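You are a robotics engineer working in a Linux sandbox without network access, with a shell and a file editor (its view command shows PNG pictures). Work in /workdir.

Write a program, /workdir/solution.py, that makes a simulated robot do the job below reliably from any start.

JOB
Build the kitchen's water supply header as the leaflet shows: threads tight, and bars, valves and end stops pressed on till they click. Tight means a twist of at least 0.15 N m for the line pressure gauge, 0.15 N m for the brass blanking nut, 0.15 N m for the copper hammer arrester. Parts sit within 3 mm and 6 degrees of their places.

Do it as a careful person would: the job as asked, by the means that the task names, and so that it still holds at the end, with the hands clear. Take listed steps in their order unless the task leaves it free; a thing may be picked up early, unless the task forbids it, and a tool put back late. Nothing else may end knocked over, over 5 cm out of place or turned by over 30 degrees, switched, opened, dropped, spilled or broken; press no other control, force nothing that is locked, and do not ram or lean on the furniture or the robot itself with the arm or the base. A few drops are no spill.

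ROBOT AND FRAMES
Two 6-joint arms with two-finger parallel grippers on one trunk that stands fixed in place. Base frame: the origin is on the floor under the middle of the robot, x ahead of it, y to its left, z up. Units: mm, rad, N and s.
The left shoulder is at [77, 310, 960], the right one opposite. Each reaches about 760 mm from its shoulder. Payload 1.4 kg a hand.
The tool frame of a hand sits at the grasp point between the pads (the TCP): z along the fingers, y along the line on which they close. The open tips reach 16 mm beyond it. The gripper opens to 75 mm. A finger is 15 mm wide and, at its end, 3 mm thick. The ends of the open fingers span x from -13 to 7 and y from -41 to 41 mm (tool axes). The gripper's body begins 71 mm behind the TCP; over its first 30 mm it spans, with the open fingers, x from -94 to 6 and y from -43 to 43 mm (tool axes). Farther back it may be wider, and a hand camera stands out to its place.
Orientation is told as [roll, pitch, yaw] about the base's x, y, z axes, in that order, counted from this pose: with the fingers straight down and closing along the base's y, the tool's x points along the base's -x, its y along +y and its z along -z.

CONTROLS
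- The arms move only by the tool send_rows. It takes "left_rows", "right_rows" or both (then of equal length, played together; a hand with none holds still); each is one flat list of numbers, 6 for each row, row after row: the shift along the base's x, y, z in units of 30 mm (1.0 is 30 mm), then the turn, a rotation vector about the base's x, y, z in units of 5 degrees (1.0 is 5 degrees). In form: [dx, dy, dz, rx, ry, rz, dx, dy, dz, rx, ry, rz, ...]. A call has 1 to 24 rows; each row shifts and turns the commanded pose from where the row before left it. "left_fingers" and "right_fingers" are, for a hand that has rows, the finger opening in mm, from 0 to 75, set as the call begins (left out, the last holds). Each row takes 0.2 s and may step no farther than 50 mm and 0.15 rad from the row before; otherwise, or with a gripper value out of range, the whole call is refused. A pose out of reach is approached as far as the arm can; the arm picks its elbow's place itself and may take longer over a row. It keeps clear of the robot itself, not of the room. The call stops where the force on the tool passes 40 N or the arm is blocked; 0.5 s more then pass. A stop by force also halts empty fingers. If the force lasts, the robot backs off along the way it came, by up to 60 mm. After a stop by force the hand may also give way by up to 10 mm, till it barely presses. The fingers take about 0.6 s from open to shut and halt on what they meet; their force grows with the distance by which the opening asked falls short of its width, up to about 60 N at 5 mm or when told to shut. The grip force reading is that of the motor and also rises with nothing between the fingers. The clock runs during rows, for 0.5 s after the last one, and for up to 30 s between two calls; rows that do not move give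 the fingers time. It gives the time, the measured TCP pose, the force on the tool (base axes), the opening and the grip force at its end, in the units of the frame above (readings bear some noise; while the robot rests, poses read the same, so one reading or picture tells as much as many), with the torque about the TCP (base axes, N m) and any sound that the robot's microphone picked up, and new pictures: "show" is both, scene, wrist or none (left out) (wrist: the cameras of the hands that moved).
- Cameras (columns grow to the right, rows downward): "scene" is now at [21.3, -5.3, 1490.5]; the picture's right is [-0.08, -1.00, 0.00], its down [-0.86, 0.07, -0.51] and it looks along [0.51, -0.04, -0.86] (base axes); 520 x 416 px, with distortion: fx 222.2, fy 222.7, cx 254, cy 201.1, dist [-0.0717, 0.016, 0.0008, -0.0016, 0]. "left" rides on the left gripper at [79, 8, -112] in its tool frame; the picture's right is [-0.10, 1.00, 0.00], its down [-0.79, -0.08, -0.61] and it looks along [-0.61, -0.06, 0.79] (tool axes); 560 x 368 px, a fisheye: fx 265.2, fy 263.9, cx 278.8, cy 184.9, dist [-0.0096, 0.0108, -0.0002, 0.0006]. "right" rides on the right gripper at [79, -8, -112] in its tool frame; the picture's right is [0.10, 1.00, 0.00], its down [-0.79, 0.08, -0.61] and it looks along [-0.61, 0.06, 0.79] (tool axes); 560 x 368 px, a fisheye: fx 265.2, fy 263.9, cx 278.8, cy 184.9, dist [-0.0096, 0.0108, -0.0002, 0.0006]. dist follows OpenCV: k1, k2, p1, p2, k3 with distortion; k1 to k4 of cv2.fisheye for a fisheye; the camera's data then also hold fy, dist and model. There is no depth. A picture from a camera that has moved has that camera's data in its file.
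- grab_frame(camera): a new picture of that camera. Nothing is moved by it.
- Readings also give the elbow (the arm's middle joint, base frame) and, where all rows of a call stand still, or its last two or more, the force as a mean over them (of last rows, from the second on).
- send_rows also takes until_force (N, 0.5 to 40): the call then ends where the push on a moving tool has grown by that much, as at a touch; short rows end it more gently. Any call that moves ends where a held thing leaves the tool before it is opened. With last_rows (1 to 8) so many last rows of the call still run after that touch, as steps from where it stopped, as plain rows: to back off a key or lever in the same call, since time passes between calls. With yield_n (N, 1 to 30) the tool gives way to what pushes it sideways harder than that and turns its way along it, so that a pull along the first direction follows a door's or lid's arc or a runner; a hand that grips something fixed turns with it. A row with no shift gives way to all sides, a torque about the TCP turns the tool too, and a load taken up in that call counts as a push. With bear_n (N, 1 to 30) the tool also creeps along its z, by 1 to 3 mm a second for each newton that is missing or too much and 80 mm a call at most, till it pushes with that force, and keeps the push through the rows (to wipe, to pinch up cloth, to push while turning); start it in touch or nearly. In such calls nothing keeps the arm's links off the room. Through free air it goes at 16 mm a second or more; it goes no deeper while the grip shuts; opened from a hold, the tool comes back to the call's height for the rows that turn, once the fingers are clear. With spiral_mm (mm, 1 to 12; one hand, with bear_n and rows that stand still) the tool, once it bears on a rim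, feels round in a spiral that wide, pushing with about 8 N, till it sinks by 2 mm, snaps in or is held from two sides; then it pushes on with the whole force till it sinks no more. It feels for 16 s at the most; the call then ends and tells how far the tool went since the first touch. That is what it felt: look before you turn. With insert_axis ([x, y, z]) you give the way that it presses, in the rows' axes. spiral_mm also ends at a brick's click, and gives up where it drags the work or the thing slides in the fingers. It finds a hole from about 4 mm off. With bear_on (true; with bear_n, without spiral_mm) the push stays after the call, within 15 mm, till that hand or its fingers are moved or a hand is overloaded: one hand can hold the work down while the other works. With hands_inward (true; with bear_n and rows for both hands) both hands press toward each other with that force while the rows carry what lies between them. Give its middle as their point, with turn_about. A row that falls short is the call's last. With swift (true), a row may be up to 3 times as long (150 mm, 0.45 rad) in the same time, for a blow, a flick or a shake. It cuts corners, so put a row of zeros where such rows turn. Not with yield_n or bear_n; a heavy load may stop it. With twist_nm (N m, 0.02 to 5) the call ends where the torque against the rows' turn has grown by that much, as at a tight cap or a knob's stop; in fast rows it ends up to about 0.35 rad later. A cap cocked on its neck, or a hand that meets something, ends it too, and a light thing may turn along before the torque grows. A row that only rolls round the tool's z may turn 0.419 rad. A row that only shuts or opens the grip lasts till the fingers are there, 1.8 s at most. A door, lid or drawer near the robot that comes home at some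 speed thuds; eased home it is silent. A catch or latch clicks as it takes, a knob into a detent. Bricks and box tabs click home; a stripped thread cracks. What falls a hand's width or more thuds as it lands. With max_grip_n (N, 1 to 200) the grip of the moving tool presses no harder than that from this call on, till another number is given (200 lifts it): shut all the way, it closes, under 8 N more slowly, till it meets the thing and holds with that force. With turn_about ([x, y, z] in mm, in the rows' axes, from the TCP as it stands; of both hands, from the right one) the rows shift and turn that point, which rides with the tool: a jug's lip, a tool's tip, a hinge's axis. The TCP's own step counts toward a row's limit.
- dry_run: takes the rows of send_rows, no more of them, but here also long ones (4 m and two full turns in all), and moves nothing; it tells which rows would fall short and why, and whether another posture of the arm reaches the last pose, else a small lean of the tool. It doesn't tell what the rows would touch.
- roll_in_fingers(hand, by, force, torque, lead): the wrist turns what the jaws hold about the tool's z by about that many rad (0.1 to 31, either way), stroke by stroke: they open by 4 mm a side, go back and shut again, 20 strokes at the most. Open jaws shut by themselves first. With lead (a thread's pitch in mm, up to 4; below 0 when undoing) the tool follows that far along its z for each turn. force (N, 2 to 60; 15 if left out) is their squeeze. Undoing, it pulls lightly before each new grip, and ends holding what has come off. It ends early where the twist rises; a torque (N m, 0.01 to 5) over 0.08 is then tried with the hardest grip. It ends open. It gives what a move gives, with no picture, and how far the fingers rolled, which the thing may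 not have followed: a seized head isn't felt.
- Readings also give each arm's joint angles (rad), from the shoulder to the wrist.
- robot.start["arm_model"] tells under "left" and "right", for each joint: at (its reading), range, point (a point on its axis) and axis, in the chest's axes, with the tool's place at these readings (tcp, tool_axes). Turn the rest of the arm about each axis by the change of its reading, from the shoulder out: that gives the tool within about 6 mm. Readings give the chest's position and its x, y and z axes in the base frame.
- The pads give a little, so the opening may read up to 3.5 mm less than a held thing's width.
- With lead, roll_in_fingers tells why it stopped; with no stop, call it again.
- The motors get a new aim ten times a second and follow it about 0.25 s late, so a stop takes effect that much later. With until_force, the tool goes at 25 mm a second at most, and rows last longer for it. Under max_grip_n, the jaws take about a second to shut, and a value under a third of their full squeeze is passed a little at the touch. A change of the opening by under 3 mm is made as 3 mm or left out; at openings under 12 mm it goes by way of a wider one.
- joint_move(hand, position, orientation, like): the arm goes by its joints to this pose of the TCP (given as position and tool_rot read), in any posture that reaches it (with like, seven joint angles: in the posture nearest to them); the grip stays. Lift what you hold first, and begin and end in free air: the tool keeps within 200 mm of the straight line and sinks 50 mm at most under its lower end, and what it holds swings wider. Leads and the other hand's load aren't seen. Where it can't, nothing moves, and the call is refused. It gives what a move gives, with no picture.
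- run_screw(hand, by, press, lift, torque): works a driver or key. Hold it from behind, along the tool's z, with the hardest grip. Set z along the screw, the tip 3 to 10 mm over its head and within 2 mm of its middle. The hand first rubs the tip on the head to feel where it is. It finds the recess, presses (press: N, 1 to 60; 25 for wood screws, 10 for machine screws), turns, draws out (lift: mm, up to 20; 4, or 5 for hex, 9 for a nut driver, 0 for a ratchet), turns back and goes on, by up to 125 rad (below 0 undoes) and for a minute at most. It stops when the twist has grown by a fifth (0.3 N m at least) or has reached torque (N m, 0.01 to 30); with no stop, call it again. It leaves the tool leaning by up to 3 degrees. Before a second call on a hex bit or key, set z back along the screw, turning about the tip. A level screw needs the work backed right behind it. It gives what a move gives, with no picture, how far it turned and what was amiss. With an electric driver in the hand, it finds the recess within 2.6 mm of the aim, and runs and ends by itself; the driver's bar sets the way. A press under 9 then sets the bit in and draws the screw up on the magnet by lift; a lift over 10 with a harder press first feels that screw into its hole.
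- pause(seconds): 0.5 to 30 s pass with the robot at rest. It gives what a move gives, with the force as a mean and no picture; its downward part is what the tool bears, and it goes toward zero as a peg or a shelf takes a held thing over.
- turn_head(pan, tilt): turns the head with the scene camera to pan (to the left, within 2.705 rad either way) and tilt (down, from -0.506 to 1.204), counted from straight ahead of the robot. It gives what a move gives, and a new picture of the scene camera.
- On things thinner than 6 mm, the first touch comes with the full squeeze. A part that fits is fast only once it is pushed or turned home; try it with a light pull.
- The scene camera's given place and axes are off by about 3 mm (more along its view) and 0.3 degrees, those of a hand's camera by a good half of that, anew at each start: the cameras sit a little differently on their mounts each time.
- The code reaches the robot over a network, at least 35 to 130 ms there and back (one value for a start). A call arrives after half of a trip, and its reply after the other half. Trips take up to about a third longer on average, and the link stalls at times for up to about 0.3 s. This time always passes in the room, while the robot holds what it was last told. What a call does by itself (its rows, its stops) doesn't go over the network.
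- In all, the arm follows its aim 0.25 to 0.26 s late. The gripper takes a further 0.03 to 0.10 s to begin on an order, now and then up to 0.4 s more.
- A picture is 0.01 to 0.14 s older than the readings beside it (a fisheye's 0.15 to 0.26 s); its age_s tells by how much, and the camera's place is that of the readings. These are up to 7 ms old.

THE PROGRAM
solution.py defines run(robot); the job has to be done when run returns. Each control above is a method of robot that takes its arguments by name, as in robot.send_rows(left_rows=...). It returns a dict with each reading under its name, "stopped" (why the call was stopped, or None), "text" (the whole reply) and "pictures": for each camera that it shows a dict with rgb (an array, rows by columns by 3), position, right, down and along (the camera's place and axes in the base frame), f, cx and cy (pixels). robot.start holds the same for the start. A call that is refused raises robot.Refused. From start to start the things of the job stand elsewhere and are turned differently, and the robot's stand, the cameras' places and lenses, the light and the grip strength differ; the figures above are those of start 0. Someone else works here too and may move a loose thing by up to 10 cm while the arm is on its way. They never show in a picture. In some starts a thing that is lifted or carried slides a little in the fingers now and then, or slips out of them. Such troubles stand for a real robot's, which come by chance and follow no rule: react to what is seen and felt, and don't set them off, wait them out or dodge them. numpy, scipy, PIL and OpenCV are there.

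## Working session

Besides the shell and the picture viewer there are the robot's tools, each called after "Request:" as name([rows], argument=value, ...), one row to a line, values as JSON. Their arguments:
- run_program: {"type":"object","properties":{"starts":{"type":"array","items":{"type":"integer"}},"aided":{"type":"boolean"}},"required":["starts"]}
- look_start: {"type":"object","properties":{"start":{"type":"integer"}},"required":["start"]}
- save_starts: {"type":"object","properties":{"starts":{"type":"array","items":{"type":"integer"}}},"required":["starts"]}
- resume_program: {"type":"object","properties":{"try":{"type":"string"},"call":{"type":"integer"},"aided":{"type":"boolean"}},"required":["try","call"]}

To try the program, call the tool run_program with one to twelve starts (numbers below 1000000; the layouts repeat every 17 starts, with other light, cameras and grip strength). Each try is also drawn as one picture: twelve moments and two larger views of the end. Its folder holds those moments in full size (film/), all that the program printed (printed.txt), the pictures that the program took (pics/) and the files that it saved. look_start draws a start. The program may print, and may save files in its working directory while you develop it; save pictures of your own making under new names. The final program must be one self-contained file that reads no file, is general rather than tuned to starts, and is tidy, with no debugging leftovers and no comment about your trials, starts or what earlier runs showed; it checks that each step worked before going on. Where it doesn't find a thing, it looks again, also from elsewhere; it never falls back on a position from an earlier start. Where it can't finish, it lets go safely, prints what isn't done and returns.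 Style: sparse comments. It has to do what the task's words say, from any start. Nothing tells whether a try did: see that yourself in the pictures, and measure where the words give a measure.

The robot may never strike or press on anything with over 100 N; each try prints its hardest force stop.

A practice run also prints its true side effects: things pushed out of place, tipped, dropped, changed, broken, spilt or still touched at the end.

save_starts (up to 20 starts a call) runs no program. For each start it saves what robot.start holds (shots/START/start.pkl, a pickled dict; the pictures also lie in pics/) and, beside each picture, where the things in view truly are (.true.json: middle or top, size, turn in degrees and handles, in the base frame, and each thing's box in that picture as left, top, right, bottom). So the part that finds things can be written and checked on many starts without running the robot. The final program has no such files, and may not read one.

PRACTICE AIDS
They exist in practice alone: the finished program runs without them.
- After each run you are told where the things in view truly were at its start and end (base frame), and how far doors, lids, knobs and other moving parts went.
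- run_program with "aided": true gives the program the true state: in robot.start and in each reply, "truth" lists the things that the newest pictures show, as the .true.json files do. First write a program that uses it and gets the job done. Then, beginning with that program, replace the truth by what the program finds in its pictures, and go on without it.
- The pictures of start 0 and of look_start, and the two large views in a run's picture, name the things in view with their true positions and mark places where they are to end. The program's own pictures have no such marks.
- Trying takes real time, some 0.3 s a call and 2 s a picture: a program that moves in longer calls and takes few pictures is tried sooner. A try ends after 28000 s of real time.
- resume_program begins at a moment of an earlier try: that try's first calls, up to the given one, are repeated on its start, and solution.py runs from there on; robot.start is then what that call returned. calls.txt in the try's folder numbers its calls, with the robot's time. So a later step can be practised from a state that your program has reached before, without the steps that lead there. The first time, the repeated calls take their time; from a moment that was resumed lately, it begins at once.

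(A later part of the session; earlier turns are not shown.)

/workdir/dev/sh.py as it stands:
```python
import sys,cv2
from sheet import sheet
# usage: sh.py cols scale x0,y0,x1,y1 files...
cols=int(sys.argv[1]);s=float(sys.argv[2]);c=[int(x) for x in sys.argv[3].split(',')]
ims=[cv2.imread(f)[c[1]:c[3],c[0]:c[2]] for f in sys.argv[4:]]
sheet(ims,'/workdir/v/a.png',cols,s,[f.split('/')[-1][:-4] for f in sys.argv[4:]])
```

View /workdir/v/a.png

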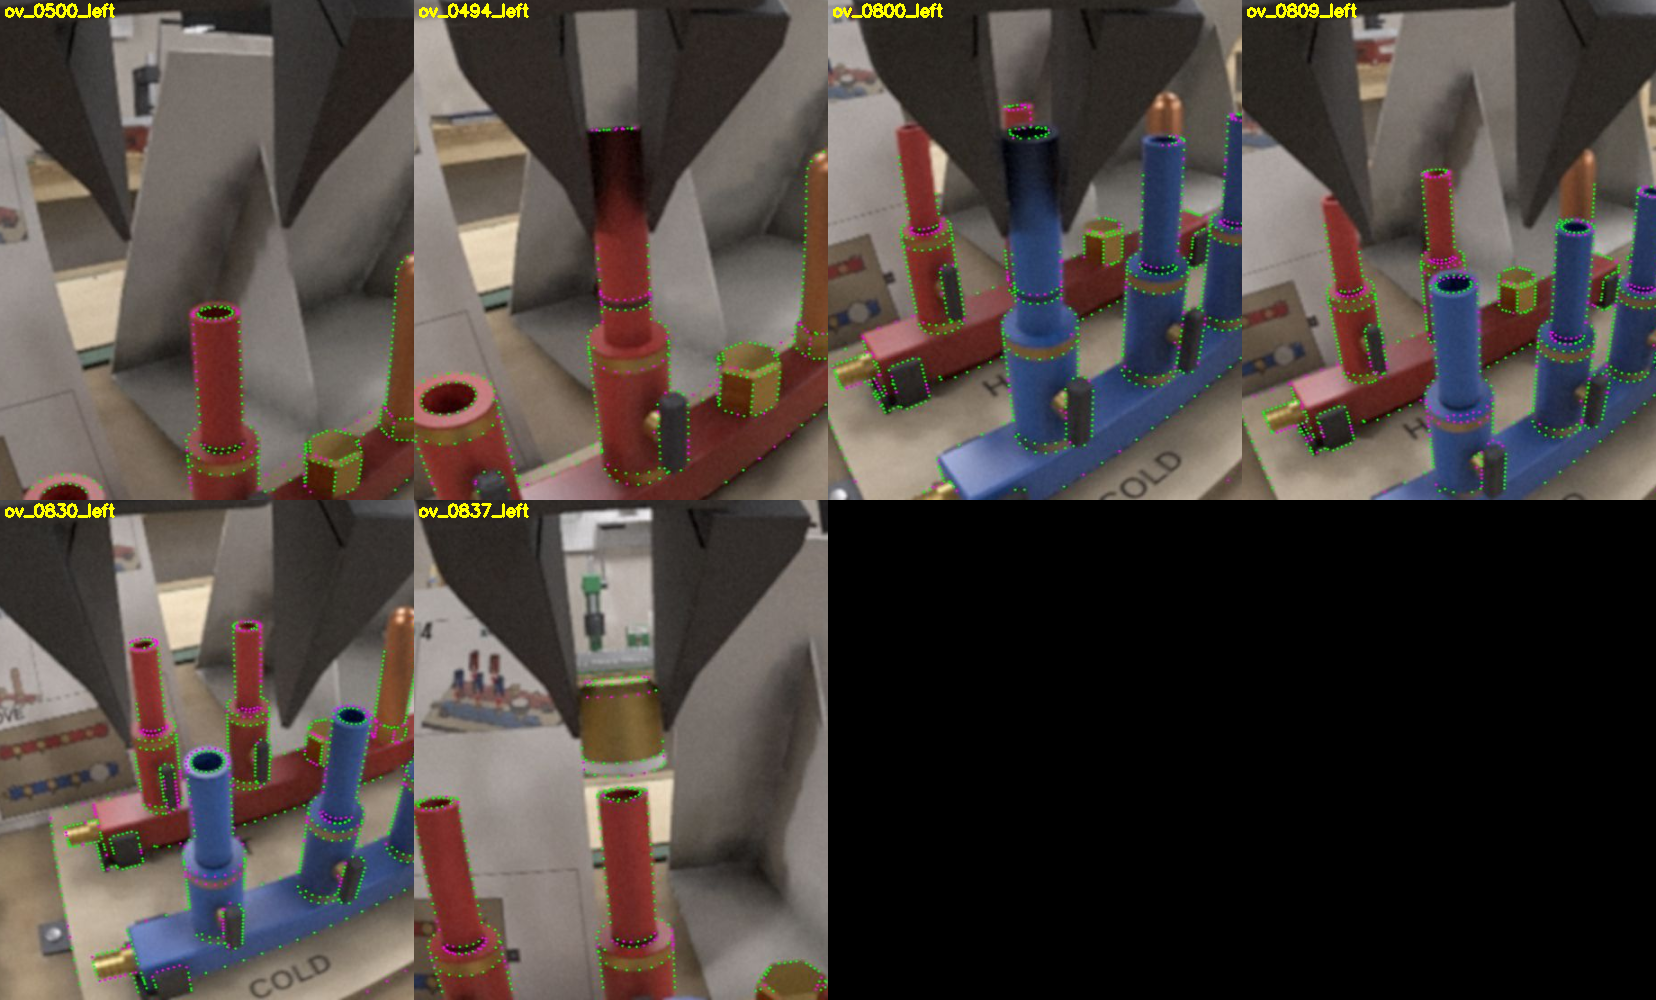

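```bash
cd /workdir/runs/025_start69; grep "look blue pipe" log.txt | cut -c1-140 | sed -n '1,14p;20,50p'; python3 ../../dev/sh.py 4 1.5 440,260,720,660 ov_0564_right.jpg ov_0569_right.jpg ov_0580_right.jpg $(ls ov_067*  | head -1)
```

```text
  #524 look blue pipe q 69 doubt 1.0 [ 427.2 -224.5  749. ] [-0.  -0.1 -9.1]
  #529 look blue pipe q 63 doubt 1 [486.9  30.  861.2] [ -2.4   0.4 -49.9] inhand [-0.1 -2.1 49.6] (90, 31)
  #535 look blue pipe q 64 doubt 1 [486.6  29.9 841.3] [ -1.1   0.7 -49.9] inhand [-0.1 -2.3 49.7] (90, 32)
  #541 look blue pipe q 62 doubt 1.5 [487.8  30.2 830. ] [  0.9  -0.5 -49.9]
  #543 look blue pipe q 68 doubt 1.0 [ 482.9 -231.3  748.9] [0.  0.  5.9]
  #548 look blue pipe q 63 doubt 1 [487.9 -29.6 860.7] [ 0.1  0.6 70.3] inhand [-1.   1.5 49.5] (-51, 25)
  #556 look blue pipe q 60 doubt 1 [486.9 -30.2 837.5] [ 0.  0. 70.] inhand [-0.4  1.1 49. ] (-51, 24)
  #562 look blue pipe q 67 doubt 1.5 [487.5 -30.3 830.4] [-0.4 -0.5 70.2]
  #564 look blue pipe q 69 doubt 1.0 [ 594.7 -244.7  748.4] [-0.1  0.  -2.9]
  #569 look blue pipe q 49 doubt 1 [489.8  94.1 860.8] [-1.2  2.5 19.7] inhand [-7.1 -1.4 51.2] (10, 42)
  #580 look blue pipe q 47 doubt 4 [487.5  90.9 862.5] [-0.1  0.2 19.9] inhand [-7.5 -1.7 51.3] (10, 43)
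  #592 look blue pipe q 47 doubt 7 [487.9  91.7 865.7] [-0.5  0.2 20.2] inhand [-7.7 -2.  51.1] (10, 43)
  #602 look blue pipe q 46 doubt 4 [487.5  91.1 862.1] [ 1.3 -1.7 19.1] inhand [-7.3 -1.8 51.5] (11, 41)
  #610 look blue pipe q 64 doubt 7 [481.5  86.9 850. ] [-1.2  3.4 22.7] inhand [-6.1 -1.1 50. ] (8, 44)
  #665 look blue pipe q 73 doubt 1.0 [ 385.3 -123.6  738.2] [ 0.5 -0.1 77.4]
  #672 look blue pipe q 55 doubt 1 [486.8  92.8 859.7] [  3.    0.6 110.7] inhand [ 2.   1.7 53.7] (-128, 27)
  #684 look blue pipe q 58 doubt 1 [486.8  90.3 862.2] [  0.7   0.1 110.1] inhand [ 2.4  2.1 54. ] (-128, 28)
  #695 look blue pipe q 55 doubt 1 [487.4  89.4 863.3] [ -0.    0.1 110.1] inhand [ 2.4  2.1 54. ] (-128, 28)
  #706 look blue pipe q 56 doubt 1 [486.8  89.  862.8] [  0.4   0.2 110. ] inhand [ 2.5  2.3 54.2] (-128, 28)
  #715 look blue pipe q 55 doubt 1 [484.5  90.4 862.4] [  0.3  -0.1 110.1] inhand [ 2.5  2.2 54.1] (-128, 28)
  #725 look blue pipe q 58 doubt 1 [487.1  92.9 863.8] [ -0.8  -0.2 110. ] inhand [ 2.   1.7 53.7] (-128, 27)
  #738 look blue pipe q 55 doubt 1 [487.4  87.9 863.6] [  0.8   0.2 110.1] inhand [ 2.3  2.1 54. ] (-128, 28)
  #754 look blue pipe q 69 doubt 1 [ 385.8 -119.7  752.7] [-1.9 -0.5 70.1] inhand [ 0.8  0.4 52.6] (-129, 26)
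  #760 look blue pipe q 73 doubt 1.5 [ 388.1 -119.5  737.2] [ 0.8 -0.1 70. ]
  #762 look blue pipe q 72 doubt 1.0 [ 388.2 -119.4  737.3] [ 0.9 -0.1 70.4]
  #768 look blue pipe q 53 doubt 1 [487.2  90.4 862.7] [ 4.1  0.7 90. ] inhand [ 1.8  2.2 54.2] (-121, 34)
  #778 look blue pipe q 52 doubt 1 [487.2  90.1 862.6] [ 1.1  0.5 90.1] inhand [ 2.3  3.3 54.5] (-121, 35)
  #788 look blue pipe q 60 doubt 1 [487.3  90.8 863.1] [ 0.3  0.1 90.3] inhand [ 2.2  3.1 54.3] (-121, 35)
  #800 look blue pipe q 60 doubt 1 [487.1  90.1 843.1] [ 1.3 -0.2 90. ] inhand [ 2.2  2.8 54.3] (-120, 36)
  #809 look blue pipe q 60 doubt 5 [479.9  94.2 828.4] [ 5.3  1.3 90.3]
  #811 look blue pipe q 57 doubt 1.0 [474.1  98.7 831.8] [ 8.2  1.5 86.3]
  #816 look blue pipe q 69 doubt 7 [500.9  85.  861.9] [-7.1 -3.  98.7] inhand [ 4.5  8.3 54.3] (-115, 23)
  #824 look blue pipe q 56 doubt 1 [486.7  90.4 839.2] [  2.3   0.6 100.2] inhand [ 5.2  9.7 55.1] (-115, 24)
  #830 look blue pipe q 55 doubt 1.5 [487.7  88.6 827.2] [ -1.4   1.2 101.4]
```

View /workdir/v/a.png

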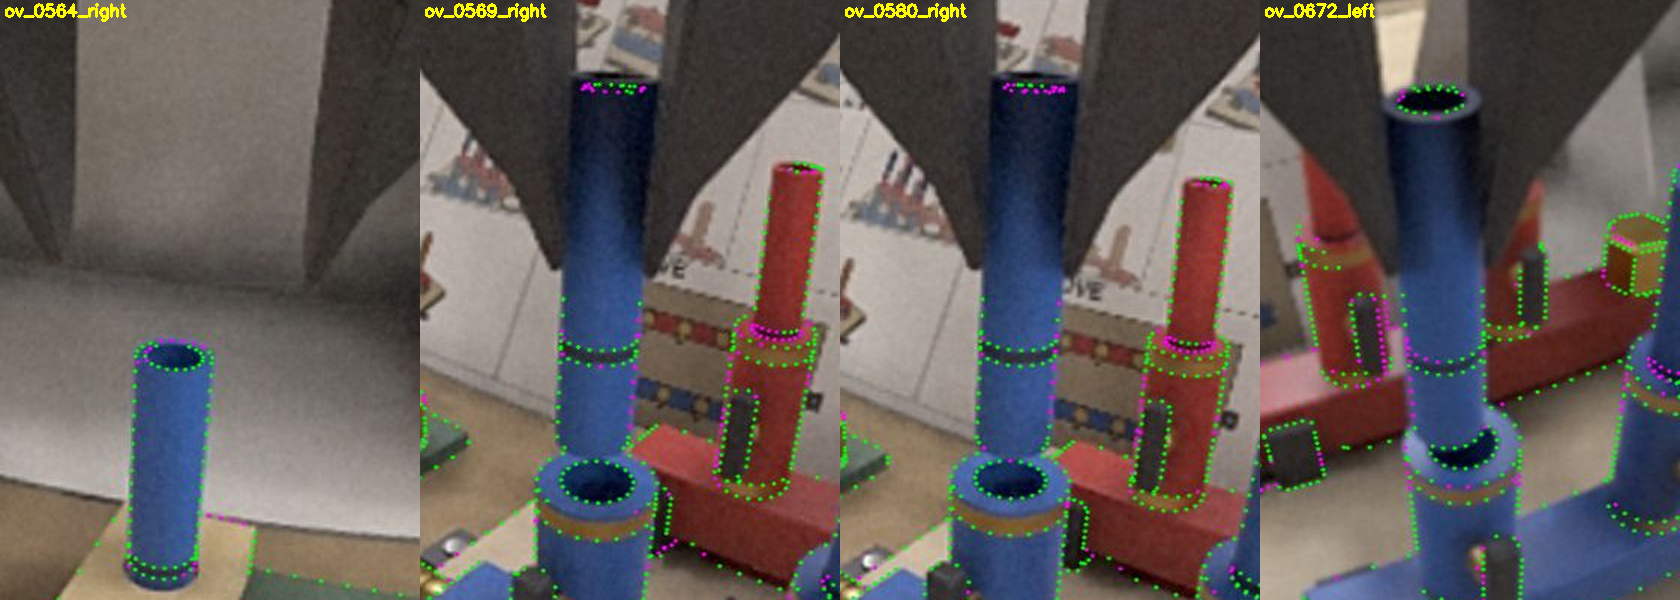

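```bash
cd /workdir; ls; wc -l src/*.py dev/*.py; cat solution.py; cat src/a_base.py src/b_shapes.py
```

```text
dev
pics
runs
shots
solution.py
src
start0
up.py
v
   201 src/a_base.py
   232 src/b_shapes.py
   345 src/c_world.py
   305 src/d_arm.py
   111 src/e_plan.py
   288 src/f_work.py
   275 src/g_find.py
   143 src/h_job.py
    54 dev/ba.py
    36 dev/cam.py
    15 dev/core.py
    29 dev/ex.py
    35 dev/fit2.py
    61 dev/fitdims.py
   122 dev/harness.py
    17 dev/jl.py
    49 dev/kfit.py
    28 dev/kin.py
    62 dev/sfm.py
     6 dev/sh.py
    20 dev/sheet.py
    53 dev/t1.py
    15 dev/t2.py
     7 dev/t3.py
    26 dev/t4.py
    28 dev/t5.py
    15 dev/t6.py
    30 dev/world.py
  2608 total
import sys; sys.path.insert(0,'/workdir/dev')
from harness import *
def run(robot): full(robot)
import copy
import itertools

import cv2
import numpy as np
from numpy.linalg import norm
from scipy.spatial import ConvexHull
from scipy.spatial.transform import Rotation

DEG = np.pi / 180
EX, EY, EZ = np.eye(3)
FINGERS_DOWN = np.diag([-1.0, 1.0, -1.0])


# ---------------------------------------------------------------- geometry

def unit(v):
    v = np.asarray(v, float)
    return v / (norm(v, axis=-1, keepdims=True) + 1e-12)


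def cross(a, b):
    a, b = np.asarray(a, float), np.asarray(b, float)
    return a[..., [1, 2, 0]] * b[..., [2, 0, 1]] - a[..., [2, 0, 1]] * b[..., [1, 2, 0]]


def skew(v):
    return np.array([[0, -v[2], v[1]], [v[2], 0, -v[0]], [-v[1], v[0], 0.0]])


def rot(w):
    return cv2.Rodrigues(np.array(w, float))[0]


def rotvec(R):
    return Rotation.from_matrix(R).as_rotvec()


def pose(p=(0, 0, 0), R=None):
    T = np.eye(4)
    T[:3, 3] = p
    if R is not None:
        T[:3, :3] = R
    return T


def inverse(T):
    return pose(-T[:3, :3].T @ T[:3, 3], T[:3, :3].T)


def apply(T, points):
    return np.asarray(points, float) @ T[:3, :3].T + T[:3, 3]


def nudged(T, step):
    return pose(T[:3, 3] + step[:3], rot(step[3:]) @ T[:3, :3])


def shifted(T, shift):
    return pose(T[:3, 3] + shift, T[:3, :3])


def difference(A, B):
    return np.r_[A[:3, 3] - B[:3, 3], rotvec(A[:3, :3] @ B[:3, :3].T)]


def lever(arm):
    """Carries a small shift and turn over to a point that lies `arm` away."""
    M = np.eye(6)
    M[:3, 3:] = -skew(arm)
    return M


def both(R):
    return np.kron(np.eye(2), R)


def upright(p, yaw=0.0):
    return pose(p, rot(EZ * yaw))


def heading(v):
    return np.arctan2(v[1], v[0])


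def wrap(angle, period=2 * np.pi):
    return (angle + period / 2) % period - period / 2


def angle_between(a, b):
    return np.arctan2(norm(cross(a, b)), np.dot(a, b))


def turn_onto(a, b):
    return rot(unit(cross(a, b)) * angle_between(a, b))


def tool_pose(p, yaw, tilt):
    return pose(p, rot(EZ * yaw) @ rot(-EY * tilt) @ FINGERS_DOWN)


def nearest_rotation(M):
    u, _, v = np.linalg.svd(np.array(M, float))
    return u @ v


class Lens:
    def __init__(self, picture):
        self.f = np.array([picture["f"], picture.get("fy", picture["f"])])
        self.c = np.array([picture["cx"], picture["cy"]])
        self.k = np.r_[picture.get("dist", []), np.zeros(5)]
        self.fisheye = picture.get("model") == "fisheye"

    def project(self, X):
        k = self.k
        if self.fisheye:
            r = np.hypot(X[..., 0], X[..., 1]) + 1e-9
            t = np.arctan2(r, X[..., 2])
            s = t * t
            t = t * (1 + s * (k[0] + s * (k[1] + s * (k[2] + s * k[3]))))
            return X[..., :2] * (t / r)[..., None] * self.f + self.c
        z = np.maximum(X[..., 2], 1e-3)
        x, y = np.clip(X[..., 0] / z, -2, 2), np.clip(X[..., 1] / z, -2, 2)
        s = x * x + y * y
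        g = 1 + s * (k[0] + s * (k[1] + s * k[4]))
        return np.stack([x * g + 2 * k[2] * x * y + k[3] * (s + 2 * x * x),
                         y * g + 2 * k[3] * x * y + k[2] * (s + 2 * y * y)], -1) * self.f + self.c

    def rays(self, uv):
        m = (uv - self.c) / self.f
        for _ in range(8):
            if self.fisheye:
                t = norm(m, axis=-1, keepdims=True) + 1e-9
                X = np.concatenate([m * np.sin(t) / t, np.cos(t)], -1)
            else:
                X = np.concatenate([m, np.ones_like(m[..., :1])], -1)
            m = m + (uv - self.project(X)) / self.f
        return unit(X)

    def slopes(self, X):
        return np.stack([self.project(X + 0.05 * e) - self.project(X - 0.05 * e) for e in np.eye(3)], -1) * 10


def camera_pose(picture):
    axes = np.array([picture["right"], picture["down"], picture["along"]], float).T
    return pose(picture["position"], nearest_rotation(axes))


class Chain:
    """Kinematics of one arm: a swivel, three parallel hinges, the wrist's yaw and its roll."""

    JOINTS = [0, 1, 3, 4, 5, 6]
    SQUARE = np.array([0, 90, 90, 0, 90, 0]) * DEG
    LINK_WEIGHTS = np.array([11.8, 9.8, 3.9, 3.9, 6.9])

    def __init__(self, start, side):
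        model = start["arm_model"][side]
        chest = np.array(start["chest position"], float)
        self.zero = self.start_q = np.array(model["at"])[self.JOINTS]
        self.low, self.high = np.array(model["range"])[self.JOINTS].T
        self.points = np.array(model["point"])[self.JOINTS] + chest
        self.axes = unit(np.array(model["axis"])[self.JOINTS])
        self.tool = self.start_tool = pose(model["tcp"] + chest, nearest_rotation(np.array(model["tool_axes"]).T))
        tool, J, p = self.forward(self.SQUARE)
        p[:, 1], p[5, 0] = p[0, 1], p[3, 0]
        self.zero, self.points, self.axes = self.SQUARE, p, np.round(J[3:].T)
        self.tool = pose([tool[0, 3], p[0, 1], tool[2, 3]], FINGERS_DOWN)

    def forward(self, q):
        R, t = np.eye(3), np.zeros(3)
        points, axes = np.empty((6, 3)), np.empty((6, 3))
        for i in range(6):
            points[i], axes[i] = R @ self.points[i] + t, R @ self.axes[i]
            Q = rot(axes[i] * (q[i] - self.zero[i]))
            R, t = Q @ R, Q @ (t - points[i]) + points[i]
        T = pose(t, R) @ self.tool
        return T, np.vstack([cross(axes, T[:3, 3] - points).T, axes.T]), points

    def gravity(self, q):
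        T, J, p = self.forward(q)
        centres = np.vstack([(p[1:4] + p[2:5]) / 2, p[5], apply(T, [-35, 0, -95])])
        moments = cross(centres[None] - p[:, None], -EZ) * self.LINK_WEIGHTS[None, :, None] / 1000
        return np.triu(np.einsum("ijk,ki->ij", moments, J[3:]), -1).sum(1)

    def solve(self, T):
        """Joint angles for one tool pose or many; the elbow is straight where a pose is too far off."""
        p = self.points
        R = T[..., :3, :3] @ FINGERS_DOWN
        wrist = T[..., :3, 3] + R @ ([p[3, 0], p[3, 1], p[4, 2]] - self.tool[:3, 3]) - p[0]
        swivel = np.arctan2(wrist[..., 1], wrist[..., 0])
        c, s = np.cos(swivel)[..., None], np.sin(swivel)[..., None]
        ahead, aside = c * R[..., 0, :] + s * R[..., 1, :], c * R[..., 1, :] - s * R[..., 0, :]
        pitch = np.arctan2(ahead[..., 2], R[..., 2, 2])
        shoulder, upper, fore, neck = (p[i, 0] - p[j, 0] - 1j * (p[i, 2] - p[j, 2]) for i, j in ((1, 0), (2, 1), (3, 2), (4, 3)))
        span = norm(wrist[..., :2], axis=-1) - 1j * wrist[..., 2] - shoulder - 1j * neck.imag * np.exp(1j * pitch)
        elbow = np.arccos(np.clip((abs(span) ** 2 - abs(upper) ** 2 - abs(fore) ** 2) / (2 * abs(upper * fore)), -1, 1))
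        second = elbow - np.angle(fore / upper)
        first = np.angle(span / (upper + fore * np.exp(1j * second)))
        turns = [swivel, first, second, wrap(pitch - first - second),
                 -np.arcsin(np.clip(aside[..., 2], -1, 1)), np.arctan2(aside[..., 0], aside[..., 1])]
        return self.SQUARE + np.stack(turns, -1) * self.axes.sum(1)
# ---------------------------------------------------------------- shapes of the things

ROW = 50
BENCH_HEIGHT = 740
PORTS = (-90, -30, 30, 90)
FITTINGS = {"red": ("valve", "valve", "nut", "arrester"), "blue": ("valve", "valve", "valve", "gauge")}
PAINTS = {
    "red": (165, 42, 38), "blue": (42, 76, 160), "green": (62, 80, 62), "wood": (175, 148, 112),
    "black": (36, 35, 36), "brass": (160, 115, 42), "copper": (150, 75, 35), "white": (205, 203, 200),
    "red bore": (70, 14, 12), "blue bore": (14, 26, 70), "grey": (130, 130, 125), "bench": (155, 122, 85),
    "brass bore": (80, 55, 22),
}
PAINT = {name: i for i, name in enumerate(PAINTS)}
METAL = np.isin(list(PAINTS), ["brass", "copper", "grey", "brass bore"])
ALONG_X = pose(R=rot(EY * np.pi / 2))
RING = np.array([rot(EZ * i * np.pi / 10)[:, 0] for i in range(20)])
CLUSTER = np.vstack([np.zeros(3), RING[::5]])


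def colour_features(rgb):
    r, g, b = np.moveaxis(np.log(np.asarray(rgb, np.float32) + 14), -1, 0)
    return np.stack([r - g, b - g, 0.15 * (r + g + b)], -1)


TINTS = colour_features(list(PAINTS.values()))


class Shape:
    """Convex solids, with points on their edges and on the axes of their round faces."""

    def __init__(self):
        self.solids, self.edges, self.barrels, self.parts, self.balls, self.marks = [], [], [], [], [], []

    def solid(self, corners, paint):
        planes = ConvexHull(corners).equations
        planes = planes[np.unique(np.round(planes, 3), axis=0, return_index=True)[1]]
        middle = (corners.min(0) + corners.max(0)) / 2
        self.solids.append((planes, PAINT[paint], middle, norm(corners - middle, axis=1).max()))
        self.parts.append(corners)

    def line(self, a, b, spacing=3.0):
        a, b = np.array(a, float), np.array(b, float)
        length = norm(b - a)
        if length > 3.5:
            count = int(np.clip(length / spacing - 0.2, 1, 24))
            self.edges += [np.r_[a + (b - a) * (i + 1) / (count + 1), unit(b - a)] for i in range(count)]

    def prism(self, outline, z0, z1, paint, inset=1.0):
        low, high = (np.c_[outline * k, np.full(len(outline), z)] for k, z in ((1, z0), (inset, z1)))
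        self.solid(np.vstack([low, high]), paint)
        for i in range(len(outline)):
            self.line(high[i - 1], high[i])
            self.line(low[i], high[i])
            if z1 - z0 > 3:
                self.line(low[i - 1], low[i])

    def box(self, x, y, z, paint):
        self.prism(np.array([[x[0], y[0]], [x[1], y[0]], [x[1], y[1]], [x[0], y[1]]], float), *z, paint)

    def hexagon(self, flats, z0, z1, paint, inset=1.0):
        a = (np.arange(6) + 0.5) * np.pi / 3
        self.prism(np.c_[np.cos(a), np.sin(a)] * flats / np.sqrt(3), z0, z1, paint, inset)

    def lathe(self, profile, paint, frame=np.eye(4), rims=None):
        self.solid(apply(frame, np.vstack([RING * r + EZ * z for z, r in profile])), paint)
        for i in range(len(profile)) if rims is None else rims:
            z, r = profile[i]
            self.edges += list(np.c_[apply(frame, RING * r + EZ * z), cross(EZ, RING) @ frame[:3, :3].T])
        for (z0, r0), (z1, r1) in zip(profile, profile[1:]):
            if r0 == r1 and z1 - z0 > 3:
                count = int(np.clip((z1 - z0) / 3 - 0.2, 1, 20))
                self.barrels += [np.r_[apply(frame, EZ * z), frame[:3, 2], r0]
                                 for z in np.linspace(z0, z1, count + 2)[1:-1]]

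    def mark(self, paint, points):
        """Points at which a picture from above shows this paint."""
        self.marks += [(PAINT[paint], point) for point in points]

    def done(self):
        self.edges, self.barrels = np.reshape(self.edges, (-1, 6)), np.reshape(self.barrels, (-1, 7))
        self.corners = np.vstack(self.parts)
        self.skin = self.edges[np.unique(np.round(self.edges[:, :3] / 6), axis=0, return_index=True)[1], :3]
        self.middle = (self.corners.min(0) + self.corners.max(0)) / 2
        self.reach = norm(self.corners - self.middle, axis=1).max()
        return self

    def outline(self, eye):
        centre, axis, radius = self.barrels[:, :3], self.barrels[:, 3:6], self.barrels[:, 6:]
        toward = eye - centre
        toward -= axis * (toward * axis).sum(1, keepdims=True)
        sine = np.minimum(radius / (norm(toward, axis=1, keepdims=True) + 1e-9), 1)
        front, side = unit(toward) * sine * radius, cross(axis, unit(toward)) * np.sqrt(1 - sine ** 2) * radius
        edges = [self.edges, np.c_[centre + front + side, axis], np.c_[centre + front - side, axis]]
        for centre, radius in self.balls:
            sine, facing = min(radius / norm(eye - centre), 1), turn_onto(EZ, eye - centre)
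            rim = (RING * np.sqrt(1 - sine ** 2) + EZ * sine) * radius
            edges.append(np.c_[centre + rim @ facing.T, cross(EZ, RING) @ facing.T])
        edges = np.vstack(edges)
        return edges[:, :3], edges[:, 3:]

    def cast(self, eye, rays):
        depth, paint = np.full(len(rays), np.inf), np.full(len(rays), -1)
        for planes, colour, middle, reach in self.solids:
            toward = middle - eye
            near = np.flatnonzero(rays @ toward > np.sqrt(max(toward @ toward - reach ** 2, 0)) - 1e-6
                                  if toward @ toward > reach ** 2 else np.ones(len(rays)))
            if len(near):
                closing = rays[near] @ planes[:, :3].T
                t = -(planes[:, :3] @ eye + planes[:, 3]) / np.where(closing == 0, 1e-12, closing)
                enter, leave = np.where(closing < 0, t, 0).max(1), np.where(closing >= 0, t, np.inf).min(1)
                hit = (enter < leave) & (enter < depth[near])
                depth[near[hit]], paint[near[hit]] = enter[hit], colour
        return depth, paint

    def distance(self, points):
        return np.min([(points @ planes[:, :3].T + planes[:, 3]).max(-1) for planes, *_ in self.solids], 0)


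def board_shape():
    s = Shape()
    s.box((-104.2, 104.2), (-170.2, 170.2), (-16, 0), "wood")
    for x, paint in ((ROW, "red"), (-ROW, "blue")):
        s.box((x - 9.8, x + 9.8), (-100, 100), (0, 0.2), paint)
        s.mark(paint, [(x, y, 0) for y in (0, -92, -45, 45, 92)])
        for end in (1, -1):
            for wall in (1, -1):
                s.box((x + wall * 14.8, x + wall * 18.9), (end * 112.6, end * 130), (0, 29.5), "black")
            s.box((x - 14.8, x + 14.8), (end * 112.6, end * 136.8), (0, 7.1), "black")
            s.box((x - 18.2, x + 18.2), (end * 136.8, end * 139.5), (0, 12.1), "black")
    return s.done()


def bar_shape(paint):
    s = Shape()
    s.box((-134.7, 134.7), (-13.4, 13.4), (0, 27.7), paint)
    s.lathe([(-156.5, 7.1), (-134.7, 7.1)], "brass", shifted(ALONG_X, EZ * 13.9))
    for x, fitting in zip(PORTS, FITTINGS[paint]):
        if fitting == "valve":
            s.lathe([(27.7, 7.8), (44.1, 7.8), (45.6, 6.3)], "copper", pose(EX * x), rims=(0, 2))
        else:
            s.lathe([(27.7, 7.5), (39.2, 7.5)], "brass", pose(EX * x))
    s.mark(paint, [(x, 0, 20) for x in (0, -120, -60, 60, 120)])
    s.mark("brass", [(-146, 0, 14)])
    return s.done()


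def valve_shape(paint):
    s = Shape()
    s.lathe([(0, 13), (58, 13)], paint)
    s.lathe([(1.5, 13.1), (6, 13.1)], "brass", rims=(1,))
    s.lathe([(52, 13.1), (56.5, 13.1)], "brass", rims=(0,))
    s.lathe([(-0.1, 7.8), (0, 7.8)], paint + " bore", rims=(0,))
    s.lathe([(58, 7.8), (58.1, 7.8)], paint + " bore", rims=(1,))
    s.lathe([(12, 3.5), (18.4, 3.5)], "brass", shifted(ALONG_X, EZ * 29), rims=())
    s.box((18.4, 25), (-3.3, 3.3), (13.8, 44.3), "black")
    s.mark(paint, [(0, y, z) for y in (0, -7, 7) for z in (29, 13, 45)])
    return s.done()


def pipe_shape(paint):
    s = Shape()
    s.lathe([(0, 7.7), (75, 7.7)], paint)
    s.lathe([(21.1, 7.8), (24.5, 7.8)], "black")
    s.lathe([(-0.1, 5.8), (0, 5.8)], paint + " bore", rims=(0,))
    s.lathe([(75, 5.8), (75.1, 5.8)], paint + " bore", rims=(1,))
    s.mark(paint, [(0, 0, z) for z in (37, 10, 52, 67)])
    return s.done()


def stop_shape():
    s = Shape()
    s.lathe([(0, 12.25), (3.9, 12.25)], "grey", rims=(0,))
    s.lathe([(3.9, 12.3), (22.8, 12.3), (26, 9.5)], "brass")
    s.lathe([(-0.1, 7.7), (0, 7.7)], "brass bore", rims=(0,))
    s.mark("brass", CLUSTER * 7 + EZ * 15)
    return s.done()


def nut_shape():
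    s = Shape()
    s.hexagon(25.15, 0, 21, "brass")
    s.hexagon(25.15, 21, 22.9, "brass", inset=0.87)
    s.lathe([(-0.1, 7.7), (0, 7.7)], "brass bore", rims=(0,))
    s.mark("brass", CLUSTER * 7 + EZ * 13)
    return s.done()


def gauge_shape():
    s = Shape()
    s.hexagon(25.1, 0, 14.1, "brass")
    s.lathe([(14.1, 6.8), (27.4, 6.8)], "brass", rims=())
    s.lathe([(27.4, 24.65), (48.1, 24.65)], "black")
    s.lathe([(48.1, 22.25), (48.3, 22.25)], "white", rims=(1,))
    s.mark("white", CLUSTER * 13 + EZ * 48)
    return s.done()


def arrester_shape():
    s = Shape()
    s.hexagon(25.1, 0, 14.75, "brass")
    dome = [(91.5 + 12.33 * np.sin(a), 12.33 * np.cos(a)) for a in np.radians([0, 25, 50, 75])]
    s.lathe([(14.75, 12.33)] + dome, "copper", rims=(0,))
    s.balls.append((EZ * 91.5, 12.33))
    s.mark("copper", [(0, 0, z) for z in (52, 30, 72, 92)])
    return s.done()


def tray_shape(racked):
    s = Shape()
    s.box((-140, 140), (-90, 90), (-9.2, 0), "green")
    if racked:
        s.box((-134.8, 134.8), (51.2, 84.8), (0, 19), "wood")
    for x in np.linspace(-112, 112, 5) if racked else (-84, 0, 84):
        s.lathe([(0, 6.1), (9.4, 6.1)], "wood", pose([x, 2 if racked else -2, 0]), rims=(1,))
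    s.mark("green", itertools.product((-28, -130, -84, 28, 84, 130), (30, -30, -45), [0]))
    return s.done()


SHAPES = dict(bar=bar_shape, valve=valve_shape, pipe=pipe_shape, stop=stop_shape, nut=nut_shape,
              gauge=gauge_shape, arrester=arrester_shape)


def hand_shape(gap):
    """The hand with some room to spare, for what it hides in a picture."""
    s = Shape()
    for side in (1, -1):
        y = gap / 2
        tip = [[x, y + t, 18] for x in (8.5, -6) for t in (-0.8, 3.5)]
        root = [[x, y + t, z] for x in (10, -80) for t in (-0.8, 30) for z in (-50, -72)]
        s.solid(np.array(tip + root) * [1, side, 1], "black")
    s.solid(np.array(list(itertools.product((12, -94), (-50, 50), (-62, -160)))), "black")
    return s.done()
```

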